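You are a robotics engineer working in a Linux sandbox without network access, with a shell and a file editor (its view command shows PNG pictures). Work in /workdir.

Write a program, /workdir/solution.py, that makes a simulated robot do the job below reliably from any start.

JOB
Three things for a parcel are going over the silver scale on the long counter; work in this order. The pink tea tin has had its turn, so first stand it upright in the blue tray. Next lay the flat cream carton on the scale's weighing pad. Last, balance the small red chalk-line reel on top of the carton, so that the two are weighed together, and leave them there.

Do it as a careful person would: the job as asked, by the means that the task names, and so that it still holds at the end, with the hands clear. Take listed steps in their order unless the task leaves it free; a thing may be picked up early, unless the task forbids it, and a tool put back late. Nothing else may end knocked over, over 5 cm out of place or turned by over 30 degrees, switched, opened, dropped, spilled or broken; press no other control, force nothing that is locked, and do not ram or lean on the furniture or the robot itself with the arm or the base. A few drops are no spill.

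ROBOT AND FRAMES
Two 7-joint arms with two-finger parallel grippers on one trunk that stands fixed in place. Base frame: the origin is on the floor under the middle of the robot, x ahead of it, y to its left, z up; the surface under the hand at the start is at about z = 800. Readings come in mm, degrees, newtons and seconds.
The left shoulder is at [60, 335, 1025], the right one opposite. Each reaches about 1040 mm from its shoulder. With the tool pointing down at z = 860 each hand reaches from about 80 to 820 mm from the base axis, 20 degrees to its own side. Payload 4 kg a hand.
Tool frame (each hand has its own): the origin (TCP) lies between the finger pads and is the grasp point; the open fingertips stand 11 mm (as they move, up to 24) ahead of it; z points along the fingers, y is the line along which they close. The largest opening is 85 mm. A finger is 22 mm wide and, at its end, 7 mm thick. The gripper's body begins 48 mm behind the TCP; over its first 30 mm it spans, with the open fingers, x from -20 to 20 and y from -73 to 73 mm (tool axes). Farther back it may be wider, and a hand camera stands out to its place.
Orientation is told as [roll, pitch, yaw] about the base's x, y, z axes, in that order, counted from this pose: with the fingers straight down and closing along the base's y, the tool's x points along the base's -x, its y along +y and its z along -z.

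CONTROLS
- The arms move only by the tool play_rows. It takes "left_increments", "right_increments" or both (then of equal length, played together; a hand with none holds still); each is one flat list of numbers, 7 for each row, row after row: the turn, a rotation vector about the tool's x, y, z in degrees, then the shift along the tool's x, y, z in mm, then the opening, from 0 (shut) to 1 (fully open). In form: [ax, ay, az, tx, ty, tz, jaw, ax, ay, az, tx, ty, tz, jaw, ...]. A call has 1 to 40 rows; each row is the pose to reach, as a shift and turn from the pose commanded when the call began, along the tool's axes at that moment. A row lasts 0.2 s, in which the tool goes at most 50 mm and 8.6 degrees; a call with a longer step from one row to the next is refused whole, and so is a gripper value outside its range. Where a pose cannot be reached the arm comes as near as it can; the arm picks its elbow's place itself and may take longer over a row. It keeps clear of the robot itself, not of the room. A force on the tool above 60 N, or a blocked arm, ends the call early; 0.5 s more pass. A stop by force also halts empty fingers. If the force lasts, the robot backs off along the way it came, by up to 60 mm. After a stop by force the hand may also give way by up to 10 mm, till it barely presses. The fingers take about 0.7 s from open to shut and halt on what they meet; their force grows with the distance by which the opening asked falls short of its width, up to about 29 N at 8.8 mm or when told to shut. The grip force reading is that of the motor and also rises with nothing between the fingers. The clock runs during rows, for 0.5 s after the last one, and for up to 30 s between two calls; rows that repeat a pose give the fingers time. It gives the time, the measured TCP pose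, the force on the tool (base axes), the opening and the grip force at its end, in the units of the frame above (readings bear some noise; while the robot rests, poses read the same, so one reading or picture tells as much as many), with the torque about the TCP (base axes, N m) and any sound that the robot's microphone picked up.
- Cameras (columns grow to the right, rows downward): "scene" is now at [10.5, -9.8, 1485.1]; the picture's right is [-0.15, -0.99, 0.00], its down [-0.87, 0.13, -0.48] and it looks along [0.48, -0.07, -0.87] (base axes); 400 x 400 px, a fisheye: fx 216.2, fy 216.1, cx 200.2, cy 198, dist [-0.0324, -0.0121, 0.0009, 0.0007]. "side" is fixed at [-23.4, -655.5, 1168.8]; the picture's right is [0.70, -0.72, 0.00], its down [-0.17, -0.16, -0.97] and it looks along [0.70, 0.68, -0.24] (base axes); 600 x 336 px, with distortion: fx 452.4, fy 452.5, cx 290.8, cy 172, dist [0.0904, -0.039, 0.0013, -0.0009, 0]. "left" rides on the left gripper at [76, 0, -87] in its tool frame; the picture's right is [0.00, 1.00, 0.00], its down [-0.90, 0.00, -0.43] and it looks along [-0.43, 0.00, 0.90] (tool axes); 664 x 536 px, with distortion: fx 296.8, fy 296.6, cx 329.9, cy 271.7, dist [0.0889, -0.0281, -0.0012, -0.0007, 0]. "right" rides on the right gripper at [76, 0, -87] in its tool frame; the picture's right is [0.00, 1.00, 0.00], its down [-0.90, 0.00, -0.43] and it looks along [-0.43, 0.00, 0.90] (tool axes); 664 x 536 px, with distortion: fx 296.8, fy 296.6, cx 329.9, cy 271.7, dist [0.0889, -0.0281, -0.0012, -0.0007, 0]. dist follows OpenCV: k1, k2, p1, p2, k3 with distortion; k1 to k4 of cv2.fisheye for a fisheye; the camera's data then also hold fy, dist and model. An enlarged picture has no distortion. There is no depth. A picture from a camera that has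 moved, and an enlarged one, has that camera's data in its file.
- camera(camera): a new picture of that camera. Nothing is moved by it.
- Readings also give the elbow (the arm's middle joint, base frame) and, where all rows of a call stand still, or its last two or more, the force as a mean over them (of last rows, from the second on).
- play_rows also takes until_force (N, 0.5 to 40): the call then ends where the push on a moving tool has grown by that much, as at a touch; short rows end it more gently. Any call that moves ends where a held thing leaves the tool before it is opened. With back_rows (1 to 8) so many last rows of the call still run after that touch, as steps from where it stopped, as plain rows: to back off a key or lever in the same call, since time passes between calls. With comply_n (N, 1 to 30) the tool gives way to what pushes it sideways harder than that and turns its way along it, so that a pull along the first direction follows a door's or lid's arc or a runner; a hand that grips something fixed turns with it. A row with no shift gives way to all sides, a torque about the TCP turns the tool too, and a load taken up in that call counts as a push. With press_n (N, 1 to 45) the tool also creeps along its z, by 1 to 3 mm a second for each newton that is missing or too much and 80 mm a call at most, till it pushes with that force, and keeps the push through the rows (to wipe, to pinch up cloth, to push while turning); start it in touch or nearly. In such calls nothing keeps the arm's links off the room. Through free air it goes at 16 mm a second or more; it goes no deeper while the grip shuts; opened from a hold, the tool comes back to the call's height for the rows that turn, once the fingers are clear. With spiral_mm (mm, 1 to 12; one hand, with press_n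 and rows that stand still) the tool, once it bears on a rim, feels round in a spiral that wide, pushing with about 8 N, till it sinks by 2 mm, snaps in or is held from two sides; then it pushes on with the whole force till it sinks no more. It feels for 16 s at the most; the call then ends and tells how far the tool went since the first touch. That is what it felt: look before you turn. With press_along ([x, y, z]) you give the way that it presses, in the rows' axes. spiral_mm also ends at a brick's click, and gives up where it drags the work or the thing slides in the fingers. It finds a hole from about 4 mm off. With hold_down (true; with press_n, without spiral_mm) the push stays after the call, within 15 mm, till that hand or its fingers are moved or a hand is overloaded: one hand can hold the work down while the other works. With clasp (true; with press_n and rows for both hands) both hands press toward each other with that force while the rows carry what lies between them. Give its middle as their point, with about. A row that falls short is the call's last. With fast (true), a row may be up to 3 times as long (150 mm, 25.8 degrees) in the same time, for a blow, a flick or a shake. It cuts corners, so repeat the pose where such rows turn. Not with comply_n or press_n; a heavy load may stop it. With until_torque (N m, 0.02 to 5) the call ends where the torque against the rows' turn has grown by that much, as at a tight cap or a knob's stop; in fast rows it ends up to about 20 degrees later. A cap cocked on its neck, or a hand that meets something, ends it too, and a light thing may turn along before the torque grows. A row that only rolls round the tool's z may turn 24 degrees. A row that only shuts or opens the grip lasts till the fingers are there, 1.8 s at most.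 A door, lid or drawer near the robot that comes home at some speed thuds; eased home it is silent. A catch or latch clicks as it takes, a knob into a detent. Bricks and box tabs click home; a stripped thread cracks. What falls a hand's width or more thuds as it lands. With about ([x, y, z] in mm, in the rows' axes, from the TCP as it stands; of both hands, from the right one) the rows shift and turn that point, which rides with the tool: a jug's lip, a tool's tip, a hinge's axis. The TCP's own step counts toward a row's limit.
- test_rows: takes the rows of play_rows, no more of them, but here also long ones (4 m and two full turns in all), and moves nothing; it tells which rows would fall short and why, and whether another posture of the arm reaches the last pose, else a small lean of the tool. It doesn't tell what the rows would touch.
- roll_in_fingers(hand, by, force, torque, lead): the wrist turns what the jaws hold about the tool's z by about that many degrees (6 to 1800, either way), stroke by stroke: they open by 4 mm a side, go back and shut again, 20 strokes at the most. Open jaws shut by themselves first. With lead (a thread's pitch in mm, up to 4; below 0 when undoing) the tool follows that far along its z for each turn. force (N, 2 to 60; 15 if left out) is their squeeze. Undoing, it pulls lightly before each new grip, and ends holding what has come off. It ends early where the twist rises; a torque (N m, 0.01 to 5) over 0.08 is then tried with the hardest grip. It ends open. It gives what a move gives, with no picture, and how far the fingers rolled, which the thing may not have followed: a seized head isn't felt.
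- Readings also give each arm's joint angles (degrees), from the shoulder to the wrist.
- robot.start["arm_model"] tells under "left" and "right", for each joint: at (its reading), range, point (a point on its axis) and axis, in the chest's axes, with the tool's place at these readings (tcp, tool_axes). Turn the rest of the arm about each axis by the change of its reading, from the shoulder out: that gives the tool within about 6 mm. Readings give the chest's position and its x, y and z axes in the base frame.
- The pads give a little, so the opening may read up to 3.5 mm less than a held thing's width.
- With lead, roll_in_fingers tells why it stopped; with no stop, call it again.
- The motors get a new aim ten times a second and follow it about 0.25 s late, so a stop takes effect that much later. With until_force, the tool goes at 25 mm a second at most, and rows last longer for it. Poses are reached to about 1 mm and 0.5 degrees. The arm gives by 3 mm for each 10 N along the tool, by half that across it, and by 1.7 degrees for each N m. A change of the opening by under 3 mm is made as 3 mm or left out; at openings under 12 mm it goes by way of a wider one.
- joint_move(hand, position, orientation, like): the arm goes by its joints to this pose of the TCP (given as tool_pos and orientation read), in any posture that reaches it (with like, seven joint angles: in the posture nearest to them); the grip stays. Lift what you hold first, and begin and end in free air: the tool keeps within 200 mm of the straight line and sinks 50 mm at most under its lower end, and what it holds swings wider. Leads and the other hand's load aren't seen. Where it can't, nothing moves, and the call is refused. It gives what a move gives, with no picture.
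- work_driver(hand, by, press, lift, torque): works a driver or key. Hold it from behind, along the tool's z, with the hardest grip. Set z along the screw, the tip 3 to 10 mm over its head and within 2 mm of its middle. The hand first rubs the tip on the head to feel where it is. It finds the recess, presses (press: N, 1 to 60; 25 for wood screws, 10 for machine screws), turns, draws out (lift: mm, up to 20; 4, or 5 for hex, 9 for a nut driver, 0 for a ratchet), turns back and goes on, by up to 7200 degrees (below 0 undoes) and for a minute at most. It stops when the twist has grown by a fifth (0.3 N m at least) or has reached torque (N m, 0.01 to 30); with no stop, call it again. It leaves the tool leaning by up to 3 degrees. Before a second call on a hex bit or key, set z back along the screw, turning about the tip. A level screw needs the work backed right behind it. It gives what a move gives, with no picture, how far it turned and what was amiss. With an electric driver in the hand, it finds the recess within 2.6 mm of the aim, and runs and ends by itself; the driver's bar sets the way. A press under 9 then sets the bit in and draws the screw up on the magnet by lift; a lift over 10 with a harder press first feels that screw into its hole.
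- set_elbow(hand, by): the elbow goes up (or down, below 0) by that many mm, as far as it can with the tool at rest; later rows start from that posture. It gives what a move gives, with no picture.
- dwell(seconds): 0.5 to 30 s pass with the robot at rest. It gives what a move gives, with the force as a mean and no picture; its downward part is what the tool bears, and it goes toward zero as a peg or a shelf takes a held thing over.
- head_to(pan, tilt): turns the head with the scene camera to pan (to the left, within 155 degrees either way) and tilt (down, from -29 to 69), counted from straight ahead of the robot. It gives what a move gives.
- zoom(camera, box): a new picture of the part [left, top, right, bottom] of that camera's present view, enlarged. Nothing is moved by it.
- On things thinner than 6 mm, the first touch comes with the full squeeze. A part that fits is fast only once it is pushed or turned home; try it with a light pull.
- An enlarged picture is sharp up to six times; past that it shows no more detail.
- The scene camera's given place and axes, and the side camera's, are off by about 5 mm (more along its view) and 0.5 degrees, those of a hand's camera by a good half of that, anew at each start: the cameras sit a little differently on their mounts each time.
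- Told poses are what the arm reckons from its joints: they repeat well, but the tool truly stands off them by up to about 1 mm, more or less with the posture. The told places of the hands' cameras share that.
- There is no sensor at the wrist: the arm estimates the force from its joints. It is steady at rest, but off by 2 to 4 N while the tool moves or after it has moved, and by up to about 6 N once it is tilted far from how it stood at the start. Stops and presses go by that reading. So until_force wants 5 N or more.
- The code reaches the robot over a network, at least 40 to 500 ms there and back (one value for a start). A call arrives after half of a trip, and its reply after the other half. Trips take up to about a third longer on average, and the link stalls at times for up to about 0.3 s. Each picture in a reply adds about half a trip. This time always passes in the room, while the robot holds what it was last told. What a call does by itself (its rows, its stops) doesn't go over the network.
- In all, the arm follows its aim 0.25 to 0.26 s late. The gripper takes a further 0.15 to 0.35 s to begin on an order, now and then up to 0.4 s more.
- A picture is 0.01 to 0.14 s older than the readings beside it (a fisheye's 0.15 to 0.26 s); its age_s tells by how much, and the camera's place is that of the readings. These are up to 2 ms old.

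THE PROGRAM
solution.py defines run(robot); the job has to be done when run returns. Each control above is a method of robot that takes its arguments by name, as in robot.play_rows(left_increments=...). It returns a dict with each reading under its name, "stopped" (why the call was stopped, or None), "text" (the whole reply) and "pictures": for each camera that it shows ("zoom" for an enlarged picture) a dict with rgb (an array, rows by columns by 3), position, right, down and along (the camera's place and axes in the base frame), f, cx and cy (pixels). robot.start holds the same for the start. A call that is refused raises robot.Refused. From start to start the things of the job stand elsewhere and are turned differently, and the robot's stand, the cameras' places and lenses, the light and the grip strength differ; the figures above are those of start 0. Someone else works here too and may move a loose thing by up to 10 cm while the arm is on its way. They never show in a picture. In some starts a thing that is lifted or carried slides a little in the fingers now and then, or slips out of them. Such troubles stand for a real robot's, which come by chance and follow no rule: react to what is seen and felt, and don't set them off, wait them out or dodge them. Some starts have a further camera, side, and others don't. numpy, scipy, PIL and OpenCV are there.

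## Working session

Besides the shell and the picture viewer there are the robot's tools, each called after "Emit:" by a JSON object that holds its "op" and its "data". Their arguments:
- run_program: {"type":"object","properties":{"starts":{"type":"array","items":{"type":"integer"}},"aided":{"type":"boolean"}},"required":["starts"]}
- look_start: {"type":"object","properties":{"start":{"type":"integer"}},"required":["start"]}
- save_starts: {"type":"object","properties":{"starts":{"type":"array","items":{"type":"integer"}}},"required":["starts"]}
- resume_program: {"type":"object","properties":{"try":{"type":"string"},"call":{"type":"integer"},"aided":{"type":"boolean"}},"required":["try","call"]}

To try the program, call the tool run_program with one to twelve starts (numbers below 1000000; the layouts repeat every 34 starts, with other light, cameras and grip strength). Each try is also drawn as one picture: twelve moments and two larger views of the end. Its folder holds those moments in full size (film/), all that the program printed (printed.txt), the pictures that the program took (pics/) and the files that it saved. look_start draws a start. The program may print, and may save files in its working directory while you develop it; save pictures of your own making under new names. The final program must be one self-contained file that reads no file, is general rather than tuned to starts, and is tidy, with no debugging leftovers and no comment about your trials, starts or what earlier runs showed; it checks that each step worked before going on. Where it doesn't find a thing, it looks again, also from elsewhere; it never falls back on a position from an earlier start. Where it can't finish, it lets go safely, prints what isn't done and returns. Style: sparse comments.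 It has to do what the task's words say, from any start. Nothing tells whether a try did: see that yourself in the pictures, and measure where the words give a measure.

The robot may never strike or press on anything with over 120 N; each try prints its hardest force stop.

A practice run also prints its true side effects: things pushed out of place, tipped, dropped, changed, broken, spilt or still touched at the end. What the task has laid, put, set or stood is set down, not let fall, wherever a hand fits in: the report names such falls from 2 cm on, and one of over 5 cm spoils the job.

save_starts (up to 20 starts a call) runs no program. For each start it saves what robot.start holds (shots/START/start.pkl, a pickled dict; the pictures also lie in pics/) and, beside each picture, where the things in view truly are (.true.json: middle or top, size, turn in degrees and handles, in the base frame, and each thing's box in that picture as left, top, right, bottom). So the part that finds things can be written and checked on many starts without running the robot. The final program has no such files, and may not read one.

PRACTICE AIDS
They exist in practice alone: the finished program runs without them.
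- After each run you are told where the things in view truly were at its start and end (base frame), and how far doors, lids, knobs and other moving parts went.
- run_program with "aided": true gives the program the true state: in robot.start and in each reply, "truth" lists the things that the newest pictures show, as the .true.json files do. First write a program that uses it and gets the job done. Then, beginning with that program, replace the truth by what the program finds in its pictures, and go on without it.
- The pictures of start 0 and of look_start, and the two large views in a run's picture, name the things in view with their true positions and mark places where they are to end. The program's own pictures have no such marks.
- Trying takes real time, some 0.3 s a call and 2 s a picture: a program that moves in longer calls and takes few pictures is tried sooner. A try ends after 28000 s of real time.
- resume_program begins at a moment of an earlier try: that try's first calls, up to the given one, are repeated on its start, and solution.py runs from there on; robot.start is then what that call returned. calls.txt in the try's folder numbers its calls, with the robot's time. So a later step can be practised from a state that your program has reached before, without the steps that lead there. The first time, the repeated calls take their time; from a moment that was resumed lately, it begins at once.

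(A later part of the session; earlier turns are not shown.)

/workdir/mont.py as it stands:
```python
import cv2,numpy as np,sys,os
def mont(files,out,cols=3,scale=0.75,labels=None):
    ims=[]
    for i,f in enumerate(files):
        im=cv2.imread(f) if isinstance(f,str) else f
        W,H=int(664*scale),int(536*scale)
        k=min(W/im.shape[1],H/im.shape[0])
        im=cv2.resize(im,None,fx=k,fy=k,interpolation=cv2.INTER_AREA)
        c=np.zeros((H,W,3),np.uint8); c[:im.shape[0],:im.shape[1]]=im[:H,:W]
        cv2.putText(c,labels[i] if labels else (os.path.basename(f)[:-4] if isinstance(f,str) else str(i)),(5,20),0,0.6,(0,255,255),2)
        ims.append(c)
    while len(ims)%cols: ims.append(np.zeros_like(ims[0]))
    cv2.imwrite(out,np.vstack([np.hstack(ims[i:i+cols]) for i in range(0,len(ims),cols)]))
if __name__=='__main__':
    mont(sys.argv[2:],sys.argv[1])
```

Emit:
{"op": "run_program", "data": {"starts": [126,127,128,129,130,131,132,133,134,135,136,137], "aided": false}}

```text
start 126: the program ran to its end; ended at 125 s after 100 calls; force stops 0; side effects: none; picture: runs/015_start126/film.png
truly, at the start (base frame, mm): tea tin middle [548.0, 60.0, 874.0], turned -90.0 degrees; parts tray middle [530.0, 280.0, 820.0], turned 0.0 degrees; small carton middle [769.0, -248.0, 809.0], turned -46.0 degrees; chalk line reel middle [448.0, -247.0, 813.0], turned 84.0 degrees; lid middle [548.0, 60.0, 925.0], turned -90.0 degrees; concealed hinge middle [447.0, 249.0, 810.0], turned -2.0 degrees; concealed hinge arm middle [494.0, 248.0, 811.0], turned to -0.0 degrees (shut 0.0, open 100.0); parts scale tare button middle [444.0, 5.0, 819.0], slid to -0.0 (shut 0.0, open 2.0); parts scale middle [530.0, 60.0, 809.0], turned -90.0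 degrees; disc sander switch middle [476.0, -470.0, 871.0], slid to 0.0 (shut 0.0, open 12.0); disc sander middle [473.0, -464.0, 856.0], turned -58.0 degrees
truly, at the end (base frame, mm): tea tin middle [585.0, 299.0, 860.0], turned -90.0 degrees; parts tray middle [530.0, 280.0, 820.0], turned 0.0 degrees; small carton middle [552.0, 62.0, 827.0], turned -90.0 degrees; parts scale pan top [548.0, 60.0, 818.0], turned -90.0 degrees; chalk line reel middle [550.0, 61.0, 849.0], turned 90.0 degrees; parts scale tare button middle [444.0, 5.0, 819.0], slid to -0.0 (shut 0.0, open 2.0); disc sander switch middle [476.0, -470.0, 871.0], slid to 0.0 (shut 0.0, open 12.0); disc sander middle [473.0, -464.0, 856.0], turned -58.0 degrees; lid middle [585.0, 299.0, 911.0], turned -90.0 degrees; parts scale middle [530.0, 60.0, 809.0], turned -90.0 degrees; concealed hinge middle [447.0, 249.0, 810.0], turned -2.0 degrees; wad of brown packing middle [620.0, 700.0, 870.0], turned -90.0 degrees; concealed hinge arm middle [494.0, 248.0, 811.0], turned to -0.0 degrees (shut 0.0, open 100.0)
truly, parts that move: concealed hinge arm turns from 0 (shut) to 100 (open) degrees: -0 at the start, -0 to -0 on the way, -0 at the end; parts scale tare button slides from 0 (shut) to 2 (open) mm: -0 at the start, -0 to -0 on the way, -0 at the end; disc sander switch slides from 0 (shut) to 12 (open) mm: 0 at the start, 0 to 0 on the way, 0 at the end; right middle base cupboard door turns from 0 (shut) to 100 (open) degrees: 0 at the start, 0 to 0 on the way, 0 at the end
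Done: the tin stands in the tray, and the reel rests on the carton on the scale's pad.

start 127: the program ran to its end; ended at 137 s after 100 calls; force stops 0; side effects: none; picture: runs/015_start127/film.png
truly, at the start (base frame, mm): tea tin middle [448.0, 135.0, 874.0], turned -90.0 degrees; parts tray middle [430.0, 355.0, 820.0], turned 0.0 degrees; small carton middle [636.0, -204.0, 809.0], turned -20.0 degrees; parts scale pan top [448.0, 135.0, 818.0], turned -90.0 degrees; chalk line reel middle [419.0, -162.0, 813.0], turned -30.0 degrees; lid middle [448.0, 135.0, 925.0], turned -90.0 degrees; concealed hinge arm middle [394.0, 323.0, 811.0], turned to -0.0 degrees (shut 0.0, open 100.0); concealed hinge middle [347.0, 324.0, 810.0], turned -2.0 degrees; disc sander switch middle [376.0, -420.0, 871.0], slid to 0.0 (shut 0.0, open 12.0); parts scale tare button middle [344.0, 80.0, 819.0], slid to -0.0 (shut 0.0, open 2.0); disc sander middle [373.0, -414.0, 856.0], turned -58.0 degrees; parts scale middle [430.0, 135.0, 809.0], turned -90.0 degrees
truly, at the end (base frame, mm): tea tin middle [480.0, 370.0, 860.0], turned -90.0 degrees; parts tray middle [430.0, 355.0, 820.0], turned 0.0 degrees; small carton middle [449.0, 137.0, 827.0], turned -90.0 degrees; parts scale pan top [448.0, 135.0, 818.0], turned -90.0 degrees; chalk line reel middle [446.0, 136.0, 849.0], turned -90.0 degrees; lid middle [480.0, 370.0, 911.0], turned -90.0 degrees; disc sander switch middle [376.0, -420.0, 871.0], slid to 0.0 (shut 0.0, open 12.0); disc sander middle [373.0, -414.0, 856.0], turned -58.0 degrees; concealed hinge arm middle [394.0, 323.0, 811.0], turned to -0.0 degrees (shut 0.0, open 100.0); concealed hinge middle [347.0, 324.0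, 810.0], turned -2.0 degrees; parts scale tare button middle [344.0, 80.0, 819.0], slid to -0.0 (shut 0.0, open 2.0); wad of brown packing middle [520.0, 750.0, 870.0], turned -90.0 degrees; parts scale middle [430.0, 135.0, 809.0], turned -90.0 degrees; rubbing stone middle [672.0, 390.0, 810.0], turned -35.0 degrees
truly, parts that move: concealed hinge arm turns from 0 (shut) to 100 (open) degrees: -0 at the start, -0 to -0 on the way, -0 at the end; disc sander switch slides from 0 (shut) to 12 (open) mm: 0 at the start, 0 to 0 on the way, 0 at the end; parts scale tare button slides from 0 (shut) to 2 (open) mm: -0 at the start, -0 to -0 on the way, -0 at the end; right middle base cupboard door turns from 0 (shut) to 100 (open) degrees: 0 at the start, 0 to 0 on the way, 0 at the end
Done: the tin stands in the tray, and the reel rests on the carton on the scale's pad.

start 128: the program ran to its end; ended at 136 s after 98 calls; force stops 0; side effects: none; picture: runs/015_start128/film.png
truly, at the start (base frame, mm): tea tin middle [548.0, 89.0, 874.0], turned -90.0 degrees; parts tray middle [445.0, 358.0, 820.0], turned -95.0 degrees; small carton middle [733.0, -212.0, 809.0], turned 116.0 degrees; parts scale pan top [548.0, 89.0, 818.0], turned -90.0 degrees; chalk line reel middle [506.0, -205.0, 813.0], turned 125.0 degrees; lid middle [548.0, 89.0, 925.0], turned -90.0 degrees; parts scale tare button middle [444.0, 34.0, 819.0], slid to -0.0 (shut 0.0, open 2.0); disc sander switch middle [476.0, -420.0, 871.0], slid to 0.0 (shut 0.0, open 12.0); disc sander middle [473.0, -414.0, 856.0], turned -58.0 degrees; parts scale middle [530.0, 89.0, 809.0], turned -90.0 degrees; concealed hinge arm middle [416.0, 396.0, 811.0], turned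 to -0.0 degrees (shut 0.0, open 100.0); concealed hinge middle [422.0, 443.0, 810.0], turned -97.0 degrees
truly, at the end (base frame, mm): tea tin middle [452.0, 305.0, 860.0], turned -90.0 degrees; parts tray middle [445.0, 358.0, 820.0], turned -95.0 degrees; small carton middle [548.0, 91.0, 827.0], turned 90.0 degrees; parts scale pan top [548.0, 89.0, 818.0], turned -90.0 degrees; chalk line reel middle [549.0, 87.0, 849.0], turned 90.0 degrees; lid middle [452.0, 305.0, 911.0], turned -90.0 degrees; disc sander switch middle [476.0, -420.0, 871.0], slid to 0.0 (shut 0.0, open 12.0); disc sander middle [473.0, -414.0, 856.0], turned -58.0 degrees; concealed hinge middle [422.0, 443.0, 810.0], turned -97.0 degrees; concealed hinge arm middle [416.0, 396.0, 811.0], turned to -0.0 degrees (shut 0.0, open 100.0); parts scale tare button middle [444.0, 34.0, 819.0], slid to -0.0 (shut 0.0, open 2.0); parts scale middle [530.0, 89.0, 809.0], turned -90.0 degrees; wad of brown packing middle [620.0, 750.0, 870.0], turned -90.0 degrees
truly, parts that move: parts scale tare button slides from 0 (shut) to 2 (open) mm: -0 at the start, -0 to -0 on the way, -0 at the end; disc sander switch slides from 0 (shut) to 12 (open) mm: 0 at the start, 0 to 0 on the way, 0 at the end; concealed hinge arm turns from 0 (shut) to 100 (open) degrees: -0 at the start, -0 to -0 on the way, -0 at the end; right middle base cupboard door turns from 0 (shut) to 100 (open) degrees: 0 at the start, 0 to 0 on the way, 0 at the end
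Done: the tin stands in the tray, and the reel rests on the carton on the scale's pad.

start 129: the program ran to its end; ended at 172 s after 100 calls; force stops 0; side effects: none; picture: runs/015_start129/film.png
truly, at the start (base frame, mm): tea tin middle [498.0, 74.0, 874.0], turned -90.0 degrees; parts tray middle [416.0, 308.0, 820.0], turned 171.0 degrees; small carton middle [556.0, -245.0, 809.0], turned -11.0 degrees; parts scale pan top [498.0, 74.0, 818.0], turned -90.0 degrees; chalk line reel middle [379.0, -197.0, 813.0], turned -21.0 degrees; lid middle [498.0, 74.0, 925.0], turned -90.0 degrees; disc sander switch middle [426.0, -470.0, 871.0], slid to 0.0 (shut 0.0, open 12.0); disc sander middle [423.0, -464.0, 856.0], turned -58.0 degrees; parts scale middle [480.0, 74.0, 809.0], turned -90.0 degrees; concealed hinge arm middle [456.0, 335.0, 811.0], turned to -0.0 degrees (shut 0.0, open 100.0); concealed hinge middle [503.0, 326.0, 810.0], turned 170.0 degrees; parts scale tare button middle [394.0, 19.0, 819.0], slid to -0.0 (shut 0.0, open 2.0)
truly, at the end (base frame, mm): tea tin middle [373.0, 305.0, 860.0], turned -90.0 degrees; parts tray middle [416.0, 308.0, 820.0], turned 172.0 degrees; small carton middle [500.0, 76.0, 827.0], turned 89.0 degrees; parts scale pan top [498.0, 74.0, 818.0], turned -90.0 degrees; chalk line reel middle [500.0, 74.0, 849.0], turned 89.0 degrees; lid middle [373.0, 305.0, 911.0], turned -90.0 degrees; parts scale tare button middle [394.0, 19.0, 819.0], slid to -0.0 (shut 0.0, open 2.0); disc sander switch middle [426.0, -470.0, 871.0], slid to 0.0 (shut 0.0, open 12.0); disc sander middle [423.0, -464.0, 856.0], turned -58.0 degrees; concealed hinge arm middle [456.0, 335.0, 811.0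], turned to -0.0 degrees (shut 0.0, open 100.0); parts scale middle [480.0, 74.0, 809.0], turned -90.0 degrees; wad of brown packing middle [570.0, 700.0, 870.0], turned -90.0 degrees; concealed hinge middle [503.0, 326.0, 810.0], turned 170.0 degrees
truly, parts that move: disc sander switch slides from 0 (shut) to 12 (open) mm: 0 at the start, 0 to 0 on the way, 0 at the end; concealed hinge arm turns from 0 (shut) to 100 (open) degrees: -0 at the start, -0 to -0 on the way, -0 at the end; parts scale tare button slides from 0 (shut) to 2 (open) mm: -0 at the start, -0 to -0 on the way, -0 at the end; right middle base cupboard door turns from 0 (shut) to 100 (open) degrees: 0 at the start, 0 to 0 on the way, 0 at the end
Done: the tin stands in the tray, and the reel rests on the carton on the scale's pad.

start 130: the program ran to its end; ended at 127 s after 96 calls; force stops 0; side effects: none; picture: runs/015_start130/film.png
truly, at the start (base frame, mm): tea tin middle [548.0, 143.0, 874.0], turned -90.0 degrees; parts tray middle [530.0, 363.0, 820.0], turned 0.0 degrees; small carton middle [633.0, -148.0, 809.0], turned 6.0 degrees; chalk line reel middle [455.0, -2.0, 813.0], turned 16.0 degrees; lid middle [548.0, 143.0, 925.0], turned -90.0 degrees; concealed hinge middle [447.0, 332.0, 810.0], turned -2.0 degrees; concealed hinge arm middle [494.0, 331.0, 811.0], turned to -0.0 degrees (shut 0.0, open 100.0); parts scale middle [530.0, 143.0, 809.0], turned -90.0 degrees; parts scale tare button middle [444.0, 88.0, 819.0], slid to -0.0 (shut 0.0, open 2.0); disc sander switch middle [476.0, -470.0, 871.0], slid to 0.0 (shut 0.0, open 12.0); disc sander middle [473.0, -464.0, 856.0], turned -58.0 degrees; rubbing stone middle [772.0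, 398.0, 810.0], turned -35.0 degrees
truly, at the end (base frame, mm): tea tin middle [588.0, 363.0, 860.0], turned -89.0 degrees; parts tray middle [530.0, 363.0, 820.0], turned 0.0 degrees; small carton middle [551.0, 145.0, 827.0], turned 90.0 degrees; parts scale pan top [548.0, 143.0, 818.0], turned -90.0 degrees; chalk line reel middle [551.0, 146.0, 849.0], turned 90.0 degrees; lid middle [588.0, 363.0, 911.0], turned -89.0 degrees; disc sander switch middle [476.0, -470.0, 871.0], slid to 0.0 (shut 0.0, open 12.0); disc sander middle [473.0, -464.0, 856.0], turned -58.0 degrees; concealed hinge middle [447.0, 332.0, 810.0], turned -2.0 degrees; concealed hinge arm middle [494.0, 331.0, 811.0], turned to -0.0 degrees (shut 0.0, open 100.0); parts scale tare button middle [444.0, 88.0, 819.0], slid to -0.0 (shut 0.0, open 2.0); wad of brown packing middle [620.0, 700.0, 870.0], turned -90.0 degrees; parts scale middle [530.0, 143.0, 809.0], turned -90.0 degrees
truly, parts that move: concealed hinge arm turns from 0 (shut) to 100 (open) degrees: -0 at the start, -0 to -0 on the way, -0 at the end; parts scale tare button slides from 0 (shut) to 2 (open) mm: -0 at the start, -0 to -0 on the way, -0 at the end; disc sander switch slides from 0 (shut) to 12 (open) mm: 0 at the start, 0 to 0 on the way, 0 at the end; left middle base cupboard door turns from 0 (shut) to 100 (open) degrees: 0 at the start, 0 to 0 on the way, 0 at the end
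Done: the tin stands in the tray, and the reel rests on the carton on the scale's pad.

start 131: the program ran to its end; ended at 171 s after 99 calls; force stops 0; side effects: none; picture: runs/015_start131/film.png
truly, at the start (base frame, mm): tea tin middle [498.0, 79.0, 874.0], turned -90.0 degrees; parts tray middle [480.0, 299.0, 820.0], turned 0.0 degrees; small carton middle [406.0, -199.0, 809.0], turned -1.0 degrees; parts scale pan top [498.0, 79.0, 818.0], turned -90.0 degrees; chalk line reel middle [528.0, -255.0, 813.0], turned 122.0 degrees; lid middle [498.0, 79.0, 925.0], turned -90.0 degrees; concealed hinge arm middle [444.0, 267.0, 811.0], turned to -0.0 degrees (shut 0.0, open 100.0); concealed hinge middle [397.0, 268.0, 810.0], turned -2.0 degrees; parts scale middle [480.0, 79.0, 809.0], turned -90.0 degrees; parts scale tare button middle [394.0, 24.0, 819.0], slid to -0.0 (shut 0.0, open 2.0); disc sander switch middle [426.0, -520.0, 871.0], slid to 0.0 (shut 0.0, open 12.0)
truly, at the end (base frame, mm): tea tin middle [529.0, 318.0, 860.0], turned -90.0 degrees; parts tray middle [480.0, 299.0, 820.0], turned 0.0 degrees; small carton middle [496.0, 83.0, 827.0], turned 90.0 degrees; parts scale pan top [498.0, 79.0, 818.0], turned -90.0 degrees; chalk line reel middle [496.0, 81.0, 849.0], turned 90.0 degrees; lid middle [529.0, 318.0, 911.0], turned -90.0 degrees; parts scale tare button middle [394.0, 24.0, 819.0], slid to -0.0 (shut 0.0, open 2.0); wad of brown packing middle [570.0, 650.0, 870.0], turned -90.0 degrees; disc sander switch middle [426.0, -520.0, 871.0], slid to 0.0 (shut 0.0, open 12.0); parts scale middle [480.0, 79.0, 809.0], turned -90.0 degrees; disc sander middle [423.0, -514.0, 856.0], turned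 -58.0 degrees; concealed hinge middle [397.0, 268.0, 810.0], turned -2.0 degrees; concealed hinge arm middle [444.0, 267.0, 811.0], turned to -0.0 degrees (shut 0.0, open 100.0)
truly, parts that move: concealed hinge arm turns from 0 (shut) to 100 (open) degrees: -0 at the start, -0 to -0 on the way, -0 at the end; parts scale tare button slides from 0 (shut) to 2 (open) mm: -0 at the start, -0 to -0 on the way, -0 at the end; disc sander switch slides from 0 (shut) to 12 (open) mm: 0 at the start, 0 to 0 on the way, 0 at the end; right middle base cupboard door turns from 0 (shut) to 100 (open) degrees: 0 at the start, 0 to 0 on the way, 0 at the end
Done: the tin stands in the tray, and the reel rests on the carton on the scale's pad.

start 132: the program ran to its end; ended at 157 s after 117 calls; force stops 0; side effects: none; picture: runs/015_start132/film.png
truly, at the start (base frame, mm): tea tin middle [498.0, 120.0, 874.0], turned -90.0 degrees; parts tray middle [480.0, 340.0, 820.0], turned 0.0 degrees; small carton middle [440.0, -132.0, 809.0], turned -153.0 degrees; parts scale pan top [498.0, 120.0, 818.0], turned -90.0 degrees; chalk line reel middle [553.0, -174.0, 813.0], turned 29.0 degrees; lid middle [498.0, 120.0, 925.0], turned -90.0 degrees; concealed hinge middle [397.0, 309.0, 810.0], turned -2.0 degrees; concealed hinge arm middle [444.0, 308.0, 811.0], turned to -0.0 degrees (shut 0.0, open 100.0); parts scale middle [480.0, 120.0, 809.0], turned -90.0 degrees; parts scale tare button middle [394.0, 65.0, 819.0], slid to -0.0 (shut 0.0, open 2.0); disc sander switch middle [426.0, -470.0, 871.0], slid to 0.0 (shut 0.0, open 12.0); disc sander middle [423.0, -464.0, 856.0], turned -58.0 degrees
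truly, at the end (base frame, mm): tea tin middle [534.0, 335.0, 860.0], turned -90.0 degrees; parts tray middle [480.0, 340.0, 820.0], turned 0.0 degrees; small carton middle [496.0, 124.0, 827.0], turned -90.0 degrees; parts scale pan top [498.0, 120.0, 818.0], turned -90.0 degrees; chalk line reel middle [496.0, 124.0, 849.0], turned 90.0 degrees; lid middle [534.0, 335.0, 911.0], turned -90.0 degrees; disc sander switch middle [426.0, -470.0, 871.0], slid to 0.0 (shut 0.0, open 12.0); disc sander middle [423.0, -464.0, 856.0], turned -58.0 degrees; parts scale tare button middle [394.0, 65.0, 819.0], slid to -0.0 (shut 0.0, open 2.0); concealed hinge middle [397.0, 309.0, 810.0], turned -2.0 degrees; concealed hinge arm middle [444.0, 308.0, 811.0], turned to -0.0 degrees (shut 0.0, open 100.0); wad of brown packing middle [570.0, 700.0, 870.0], turned -90.0 degrees; parts scale middle [480.0, 120.0, 809.0], turned -90.0 degrees
truly, parts that move: concealed hinge arm turns from 0 (shut) to 100 (open) degrees: -0 at the start, -0 to -0 on the way, -0 at the end; parts scale tare button slides from 0 (shut) to 2 (open) mm: -0 at the start, -0 to -0 on the way, -0 at the end; disc sander switch slides from 0 (shut) to 12 (open) mm: 0 at the start, 0 to 0 on the way, 0 at the end
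lay carton on pad: it slipped out of the fingers
Done: the tin stands in the tray, and the reel rests on the carton on the scale's pad.

start 133: the program ran to its end; ended at 208 s after 157 calls; force stops 0; side effects: none; picture: runs/015_start133/film.png
truly, at the start (base frame, mm): tea tin middle [548.0, 61.0, 874.0], turned -90.0 degrees; parts tray middle [511.0, 259.0, 820.0], turned -177.0 degrees; small carton middle [616.0, -144.0, 809.0], turned -76.0 degrees; parts scale pan top [548.0, 61.0, 818.0], turned -90.0 degrees; chalk line reel middle [531.0, -248.0, 813.0], turned -79.0 degrees; lid middle [548.0, 61.0, 925.0], turned -90.0 degrees; parts scale middle [530.0, 61.0, 809.0], turned -90.0 degrees; parts scale tare button middle [444.0, 6.0, 819.0], slid to -0.0 (shut 0.0, open 2.0); concealed hinge arm middle [545.0, 293.0, 811.0], turned to -0.0 degrees (shut 0.0, open 100.0); concealed hinge middle [592.0, 295.0, 810.0], turned -178.0 degrees; disc sander switch middle [476.0, -470.0, 871.0], slid to 0.0 (shut 0.0, open 12.0); disc sander middle [473.0, -464.0, 856.0], turned -58.0 degrees
truly, at the end (base frame, mm): tea tin middle [466.0, 240.0, 860.0], turned -90.0 degrees; parts tray middle [511.0, 259.0, 820.0], turned -177.0 degrees; small carton middle [549.0, 62.0, 827.0], turned -91.0 degrees; parts scale pan top [548.0, 61.0, 818.0], turned -90.0 degrees; chalk line reel middle [549.0, 61.0, 849.0], turned -91.0 degrees; parts scale tare button middle [444.0, 6.0, 819.0], slid to -0.0 (shut 0.0, open 2.0); disc sander switch middle [476.0, -470.0, 871.0], slid to 0.0 (shut 0.0, open 12.0); lid middle [466.0, 240.0, 911.0], turned -90.0 degrees; disc sander middle [473.0, -464.0, 856.0], turned -58.0 degrees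; parts scale middle [530.0, 61.0, 809.0], turned -90.0 degrees; wad of brown packing middle [620.0, 700.0, 870.0], turned -90.0 degrees; concealed hinge arm middle [545.0, 293.0, 811.0], turned to -0.0 degrees (shut 0.0, open 100.0); concealed hinge middle [592.0, 295.0, 810.0], turned -178.0 degrees
truly, parts that move: parts scale tare button slides from 0 (shut) to 2 (open) mm: -0 at the start, -0 to -0 on the way, -0 at the end; concealed hinge arm turns from 0 (shut) to 100 (open) degrees: -0 at the start, -0 to -0 on the way, -0 at the end; disc sander switch slides from 0 (shut) to 12 (open) mm: 0 at the start, 0 to 0 on the way, 0 at the end; right middle base cupboard door turns from 0 (shut) to 100 (open) degrees: 0 at the start, 0 to 0 on the way, 0 at the end
balance reel on carton: it slipped out of the fingers
balance reel on carton: it slipped out of the fingers
balance reel on carton: it slipped out of the fingers
Done: the tin stands in the tray, and the reel rests on the carton on the scale's pad.

start 134: the program ran to its end; ended at 120 s after 96 calls; force stops 0; side effects: none; picture: runs/015_start134/film.png
truly, at the start (base frame, mm): tea tin middle [548.0, 107.0, 874.0], turned -90.0 degrees; parts tray middle [530.0, 327.0, 820.0], turned 0.0 degrees; small carton middle [601.0, -224.0, 809.0], turned 129.0 degrees; chalk line reel middle [624.0, -85.0, 813.0], turned 102.0 degrees; lid middle [548.0, 107.0, 925.0], turned -90.0 degrees; parts scale tare button middle [444.0, 52.0, 819.0], slid to -0.0 (shut 0.0, open 2.0); parts scale middle [530.0, 107.0, 809.0], turned -90.0 degrees; concealed hinge middle [447.0, 296.0, 810.0], turned -2.0 degrees; concealed hinge arm middle [494.0, 295.0, 811.0], turned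 to -0.0 degrees (shut 0.0, open 100.0); disc sander switch middle [476.0, -470.0, 871.0], slid to 0.0 (shut 0.0, open 12.0); disc sander middle [473.0, -464.0, 856.0], turned -58.0 degrees
truly, at the end (base frame, mm): tea tin middle [586.0, 326.0, 860.0], turned -90.0 degrees; parts tray middle [530.0, 327.0, 820.0], turned 0.0 degrees; small carton middle [550.0, 110.0, 827.0], turned 90.0 degrees; parts scale pan top [548.0, 107.0, 818.0], turned -90.0 degrees; chalk line reel middle [549.0, 109.0, 849.0], turned 90.0 degrees; disc sander switch middle [476.0, -470.0, 871.0], slid to 0.0 (shut 0.0, open 12.0); lid middle [586.0, 326.0, 911.0], turned -90.0 degrees; disc sander middle [473.0, -464.0, 856.0], turned -58.0 degrees; parts scale tare button middle [444.0, 52.0, 819.0], slid to -0.0 (shut 0.0, open 2.0); concealed hinge middle [447.0, 296.0, 810.0], turned -2.0 degrees; concealed hinge arm middle [494.0, 295.0, 811.0], turned to -0.0 degrees (shut 0.0, open 100.0); wad of brown packing middle [620.0, 700.0, 870.0], turned -90.0 degrees; parts scale middle [530.0, 107.0, 809.0], turned -90.0 degrees
truly, parts that move: parts scale tare button slides from 0 (shut) to 2 (open) mm: -0 at the start, -0 to -0 on the way, -0 at the end; concealed hinge arm turns from 0 (shut) to 100 (open) degrees: -0 at the start, -0 to -0 on the way, -0 at the end; disc sander switch slides from 0 (shut) to 12 (open) mm: 0 at the start, 0 to 0 on the way, 0 at the end
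Done: the tin stands in the tray, and the reel rests on the carton on the scale's pad.

start 135: the program ran to its end; ended at 129 s after 98 calls; force stops 0; side effects: none; picture: runs/015_start135/film.png
truly, at the start (base frame, mm): tea tin middle [498.0, 149.0, 874.0], turned -90.0 degrees; parts tray middle [480.0, 369.0, 820.0], turned 0.0 degrees; small carton middle [575.0, -139.0, 809.0], turned 32.0 degrees; parts scale pan top [498.0, 149.0, 818.0], turned -90.0 degrees; chalk line reel middle [459.0, -158.0, 813.0], turned -105.0 degrees; lid middle [498.0, 149.0, 925.0], turned -90.0 degrees; concealed hinge arm middle [444.0, 337.0, 811.0], turned to -0.0 degrees (shut 0.0, open 100.0); concealed hinge middle [397.0, 338.0, 810.0], turned -2.0 degrees; parts scale middle [480.0, 149.0, 809.0], turned -90.0 degrees; parts scale tare button middle [394.0, 94.0, 819.0], slid to -0.0 (shut 0.0, open 2.0); rubbing stone middle [722.0, 404.0, 810.0], turned -35.0 degrees; disc sander switch middle [426.0, -470.0, 871.0], slid to 0.0 (shut 0.0, open 12.0); disc sander middle [423.0, -464.0, 856.0], turned -58.0 degrees
truly, at the end (base frame, mm): tea tin middle [537.0, 371.0, 860.0], turned -89.0 degrees; parts tray middle [480.0, 369.0, 820.0], turned 0.0 degrees; small carton middle [499.0, 149.0, 827.0], turned 90.0 degrees; parts scale pan top [498.0, 149.0, 818.0], turned -90.0 degrees; chalk line reel middle [499.0, 148.0, 849.0], turned -90.0 degrees; lid middle [537.0, 371.0, 911.0], turned -89.0 degrees; disc sander switch middle [426.0, -470.0, 871.0], slid to 0.0 (shut 0.0, open 12.0); disc sander middle [423.0, -464.0, 856.0], turned -58.0 degrees; concealed hinge middle [397.0, 338.0, 810.0], turned -2.0 degrees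; concealed hinge arm middle [444.0, 337.0, 811.0], turned to -0.0 degrees (shut 0.0, open 100.0); wad of brown packing middle [570.0, 700.0, 870.0], turned -90.0 degrees; parts scale tare button middle [394.0, 94.0, 819.0], slid to -0.0 (shut 0.0, open 2.0); parts scale middle [480.0, 149.0, 809.0], turned -90.0 degrees
truly, parts that move: concealed hinge arm turns from 0 (shut) to 100 (open) degrees: -0 at the start, -0 to -0 on the way, -0 at the end; parts scale tare button slides from 0 (shut) to 2 (open) mm: -0 at the start, -0 to -0 on the way, -0 at the end; disc sander switch slides from 0 (shut) to 12 (open) mm: 0 at the start, 0 to 0 on the way, 0 at the end
Done: the tin stands in the tray, and the reel rests on the carton on the scale's pad.

start 136: the program ran to its end; ended at 126 s after 101 calls; force stops 0; side effects: none; picture: runs/015_start136/film.png
truly, at the start (base frame, mm): tea tin middle [498.0, 43.0, 874.0], turned -90.0 degrees; parts tray middle [480.0, 263.0, 820.0], turned 0.0 degrees; small carton middle [699.0, -212.0, 809.0], turned -21.0 degrees; chalk line reel middle [517.0, -151.0, 813.0], turned 15.0 degrees; lid middle [498.0, 43.0, 925.0], turned -90.0 degrees; concealed hinge middle [397.0, 232.0, 810.0], turned -2.0 degrees; concealed hinge arm middle [444.0, 231.0, 811.0], turned to -0.0 degrees (shut 0.0, open 100.0); parts scale tare button middle [394.0, -12.0, 819.0], slid to -0.0 (shut 0.0, open 2.0); parts scale middle [480.0, 43.0, 809.0], turned -90.0 degrees; disc sander switch middle [426.0, -470.0, 871.0], slid to 0.0 (shut 0.0, open 12.0); disc sander middle [423.0, -464.0, 856.0], turned -58.0 degrees; rubbing stone middle [722.0, 297.0, 810.0], turned -35.0 degrees
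truly, at the end (base frame, mm): tea tin middle [532.0, 282.0, 860.0], turned -90.0 degrees; parts tray middle [480.0, 263.0, 820.0], turned 0.0 degrees; small carton middle [498.0, 45.0, 827.0], turned -90.0 degrees; parts scale pan top [498.0, 43.0, 818.0], turned -90.0 degrees; chalk line reel middle [498.0, 46.0, 849.0], turned 90.0 degrees; parts scale tare button middle [394.0, -12.0, 819.0], slid to -0.0 (shut 0.0, open 2.0); disc sander switch middle [426.0, -470.0, 871.0], slid to 0.0 (shut 0.0, open 12.0); lid middle [532.0, 282.0, 911.0], turned -90.0 degrees; disc sander middle [423.0, -464.0, 856.0], turned -58.0 degrees; parts scale middle [480.0, 43.0, 809.0], turned -90.0 degrees; wad of brown packing middle [570.0, 700.0, 870.0], turned -90.0 degrees; concealed hinge middle [397.0, 232.0, 810.0], turned -2.0 degrees; concealed hinge arm middle [444.0, 231.0, 811.0], turned to -0.0 degrees (shut 0.0, open 100.0)
truly, parts that move: concealed hinge arm turns from 0 (shut) to 100 (open) degrees: -0 at the start, -0 to -0 on the way, -0 at the end; parts scale tare button slides from 0 (shut) to 2 (open) mm: -0 at the start, -0 to -0 on the way, -0 at the end; disc sander switch slides from 0 (shut) to 12 (open) mm: 0 at the start, 0 to 0 on the way, 0 at the end
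Done: the tin stands in the tray, and the reel rests on the carton on the scale's pad.

start 137: the program ran to its end; ended at 127 s after 98 calls; force stops 0; side effects: none; picture: runs/015_start137/film.png
truly, at the start (base frame, mm): tea tin middle [548.0, 108.0, 874.0], turned -90.0 degrees; parts tray middle [513.0, 350.0, 820.0], turned 1.0 degrees; small carton middle [561.0, -190.0, 809.0], turned 22.0 degrees; parts scale pan top [548.0, 108.0, 818.0], turned -90.0 degrees; chalk line reel middle [413.0, -182.0, 813.0], turned 28.0 degrees; lid middle [548.0, 108.0, 925.0], turned -90.0 degrees; concealed hinge arm middle [478.0, 317.0, 811.0], turned to -0.0 degrees (shut 0.0, open 100.0); concealed hinge middle [430.0, 318.0, 810.0], turned -1.0 degrees; parts scale middle [530.0, 108.0, 809.0], turned -90.0 degrees; parts scale tare button middle [444.0, 53.0, 819.0], slid to -0.0 (shut 0.0, open 2.0); disc sander switch middle [476.0, -420.0, 871.0], slid to 0.0 (shut 0.0, open 12.0); disc sander middle [473.0, -414.0, 856.0], turned -58.0 degrees; rubbing stone middle [772.0, 363.0, 810.0], turned -35.0 degrees
truly, at the end (base frame, mm): tea tin middle [571.0, 347.0, 860.0], turned -91.0 degrees; parts tray middle [513.0, 350.0, 820.0], turned 1.0 degrees; small carton middle [547.0, 110.0, 827.0], turned 91.0 degrees; parts scale pan top [548.0, 108.0, 818.0], turned -90.0 degrees; chalk line reel middle [546.0, 108.0, 849.0], turned 91.0 degrees; disc sander switch middle [476.0, -420.0, 871.0], slid to 0.0 (shut 0.0, open 12.0); disc sander middle [473.0, -414.0, 856.0], turned -58.0 degrees; lid middle [571.0, 347.0, 911.0], turned -91.0 degrees; parts scale tare button middle [444.0, 53.0, 819.0], slid to -0.0 (shut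 0.0, open 2.0); concealed hinge middle [430.0, 318.0, 810.0], turned -1.0 degrees; concealed hinge arm middle [478.0, 317.0, 811.0], turned to -0.0 degrees (shut 0.0, open 100.0); parts scale middle [530.0, 108.0, 809.0], turned -90.0 degrees; wad of brown packing middle [620.0, 750.0, 870.0], turned -90.0 degrees
truly, parts that move: concealed hinge arm turns from 0 (shut) to 100 (open) degrees: -0 at the start, -0 to -0 on the way, -0 at the end; parts scale tare button slides from 0 (shut) to 2 (open) mm: -0 at the start, -0 to -0 on the way, -0 at the end; disc sander switch slides from 0 (shut) to 12 (open) mm: 0 at the start, 0 to 0 on the way, 0 at the end; right middle base cupboard door turns from 0 (shut) to 100 (open) degrees: 0 at the start, 0 to 0 on the way, 0 at the end
Done: the tin stands in the tray, and the reel rests on the carton on the scale's pad.
```

View /workdir/runs/015_start133/film.png

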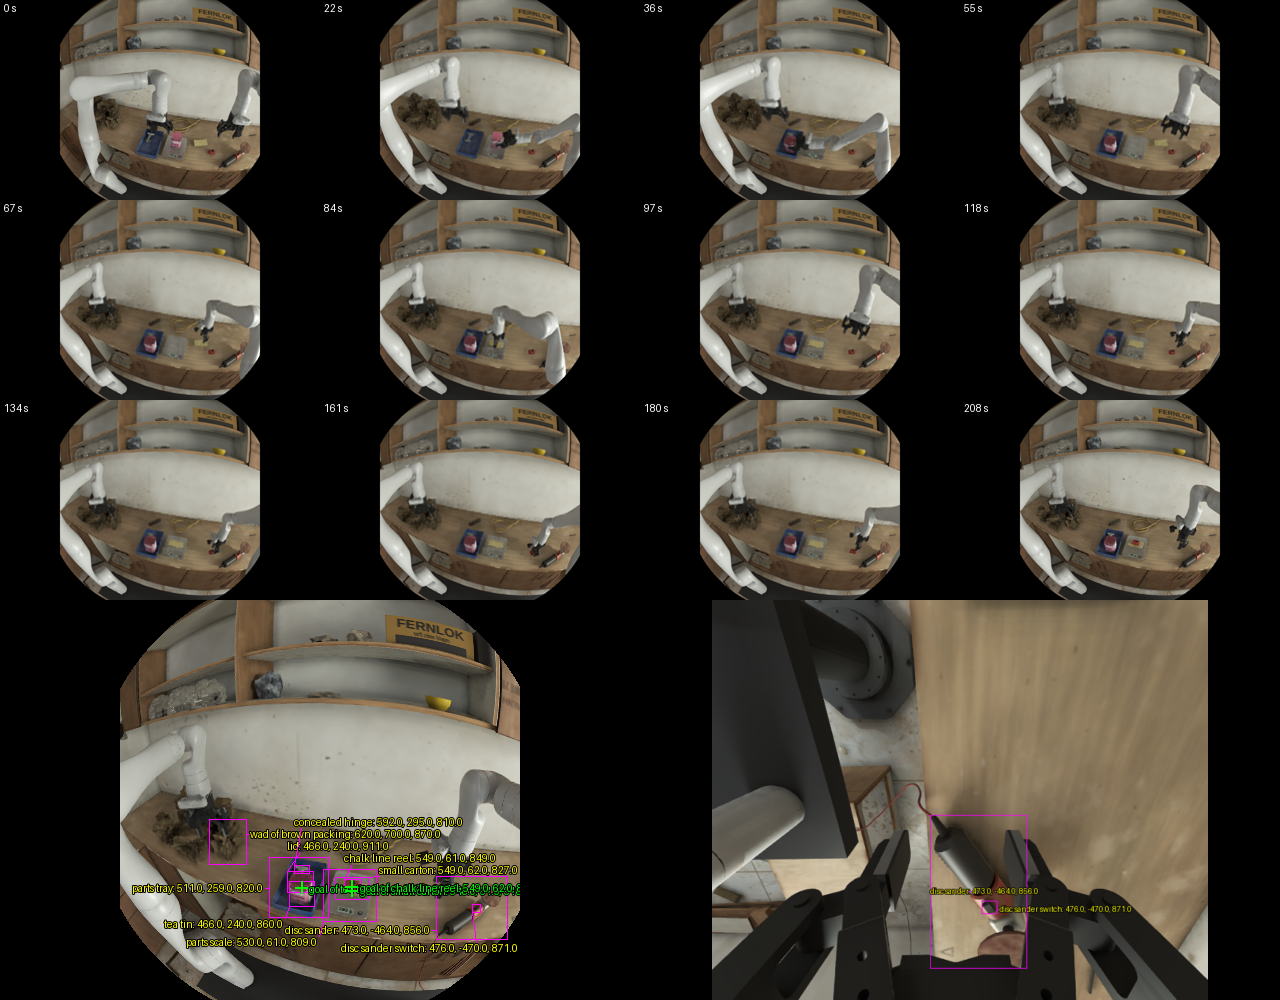

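```bash
cd /workdir && ls runs/015_start133 runs/015_start133/pics | head -80; cat runs/015_start133/calls.txt | cut -c1-200 | sed -n 60,160p
```

```text
runs/015_start133:
calls.txt
film
film.png
pics
printed.txt
solution.py

runs/015_start133/pics:
000_left.json
000_left.png
000_right.json
000_right.png
000_scene.json
000_scene.png
000_side.json
000_side.png
005_right.json
005_right.png
006_right.json
006_right.png
007_left.json
007_left.png
009_left.json
009_left.png
013_right.json
013_right.png
015_right.json
015_right.png
017_right.json
017_right.png
020_right.json
020_right.png
023_right.json
023_right.png
024_left.json
024_left.png
026_left.json
026_left.png
029_right.json
029_right.png
030_left.json
030_left.png
032_right.json
032_right.png
034_right.json
034_right.png
042_right.json
042_right.png
043_right.json
043_right.png
051_right.json
051_right.png
053_right.json
053_right.png
054_right.json
054_right.png
057_right.json
057_right.png
062_right.json
062_right.png
064_right.json
064_right.png
066_right.json
066_right.png
070_right.json
070_right.png
073_right.json
073_right.png
082_right.json
082_right.png
084_right.json
084_right.png
086_right.json
086_right.png
087_right.json
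087_right.png
090_right.json
090_right.png
092_right.json
60 78.6 s play_rows
61 78.7 s camera
62 82.6 s play_rows
63 83.9 s play_rows
64 85.5 s play_rows
65 86.9 s play_rows
66 88.3 s play_rows
67 89.1 s play_rows
68 89.3 s camera
69 90.6 s play_rows
70 90.7 s camera
71 92.2 s play_rows
72 92.3 s camera
73 92.6 s camera
74 97.0 s play_rows
75 97.2 s camera
76 100.0 s play_rows
77 100.1 s camera
78 102.0 s play_rows
79 105.2 s play_rows
80 106.7 s play_rows
81 106.8 s camera
82 109.3 s play_rows
83 109.4 s camera
84 111.8 s play_rows
85 111.9 s camera
86 113.6 s play_rows
87 115.1 s play_rows
88 116.7 s play_rows
89 118.2 s play_rows
90 119.4 s play_rows
91 122.4 s play_rows
92 122.5 s camera
93 123.9 s play_rows
94 124.0 s camera
95 127.1 s play_rows
96 127.2 s camera
97 129.1 s play_rows
98 130.0 s play_rows
99 131.4 s play_rows
100 131.5 s camera
101 134.1 s play_rows
102 134.2 s camera
103 136.5 s play_rows
104 136.6 s camera
105 138.2 s play_rows
106 139.9 s play_rows
107 141.3 s play_rows
108 142.7 s play_rows
109 143.9 s play_rows
110 146.8 s play_rows
111 146.9 s camera
112 148.2 s play_rows
113 148.3 s camera
114 151.4 s play_rows
115 151.5 s camera
116 153.2 s play_rows
117 154.0 s play_rows
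118 155.5 s play_rows
119 155.6 s camera
120 158.1 s play_rows
121 158.2 s camera
122 160.6 s play_rows
123 160.7 s camera
124 162.4 s play_rows
125 164.1 s play_rows
126 165.5 s play_rows
127 166.9 s play_rows
128 168.2 s play_rows
129 171.0 s play_rows
130 171.1 s camera
131 172.4 s play_rows
132 172.5 s camera
133 175.6 s play_rows
134 175.7 s camera
135 177.4 s play_rows
136 179.0 s play_rows
137 180.4 s play_rows
138 180.6 s camera
139 183.1 s play_rows
140 183.2 s camera
141 185.6 s play_rows
142 185.7 s camera
143 187.2 s play_rows
144 188.7 s play_rows
145 188.8 s camera
146 192.9 s play_rows
147 193.0 s camera
148 196.8 s play_rows
149 198.2 s play_rows
150 199.6 s play_rows
151 201.0 s play_rows
152 202.1 s play_rows
153 202.9 s play_rows
154 203.0 s camera
155 204.4 s play_rows
156 204.6 s camera
157 207.8 s play_rows
```

```bash
cd /workdir && ls runs/015_start133/pics | grep png | tail -32 | tr '\n' ' '; cat sh.py
```

```text
073_right.png 082_right.png 084_right.png 086_right.png 087_right.png 090_right.png 092_right.png 097_right.png 099_right.png 102_right.png 110_right.png 112_right.png 115_right.png 119_right.png 122_right.png 124_right.png 132_right.png 134_right.png 137_right.png 141_right.png 143_right.png 146_right.png 154_right.png 156_right.png 158_right.png 163_right.png 165_right.png 167_right.png 170_right.png 173_right.png 180_right.png 183_right.png import sys
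from ds import *; from mont import mont
d=sys.argv[1]; S=load(d); idx=[int(i) for i in sys.argv[2:]]
mont([np.ascontiguousarray(S[i]['pic']['rgb'][...,::-1]) for i in idx],'m.png',cols=min(3,len(idx)),scale=0.7 if len(idx)>2 else 1,labels=[str(i) for i in idx])
```

```bash
cd /workdir && python - <<'E'
import cv2
from mont import mont
n=['102','110','115','124','132','137','146','154','158','167','170','173']
n=['097','099','102','122','124','132','143','146','154','165','167','170']
mont([cv2.imread(f'runs/015_start133/pics/{i}_right.png') for i in n],'m.png',cols=4,scale=0.55,labels=n)
E
```

```text
(no output)
```

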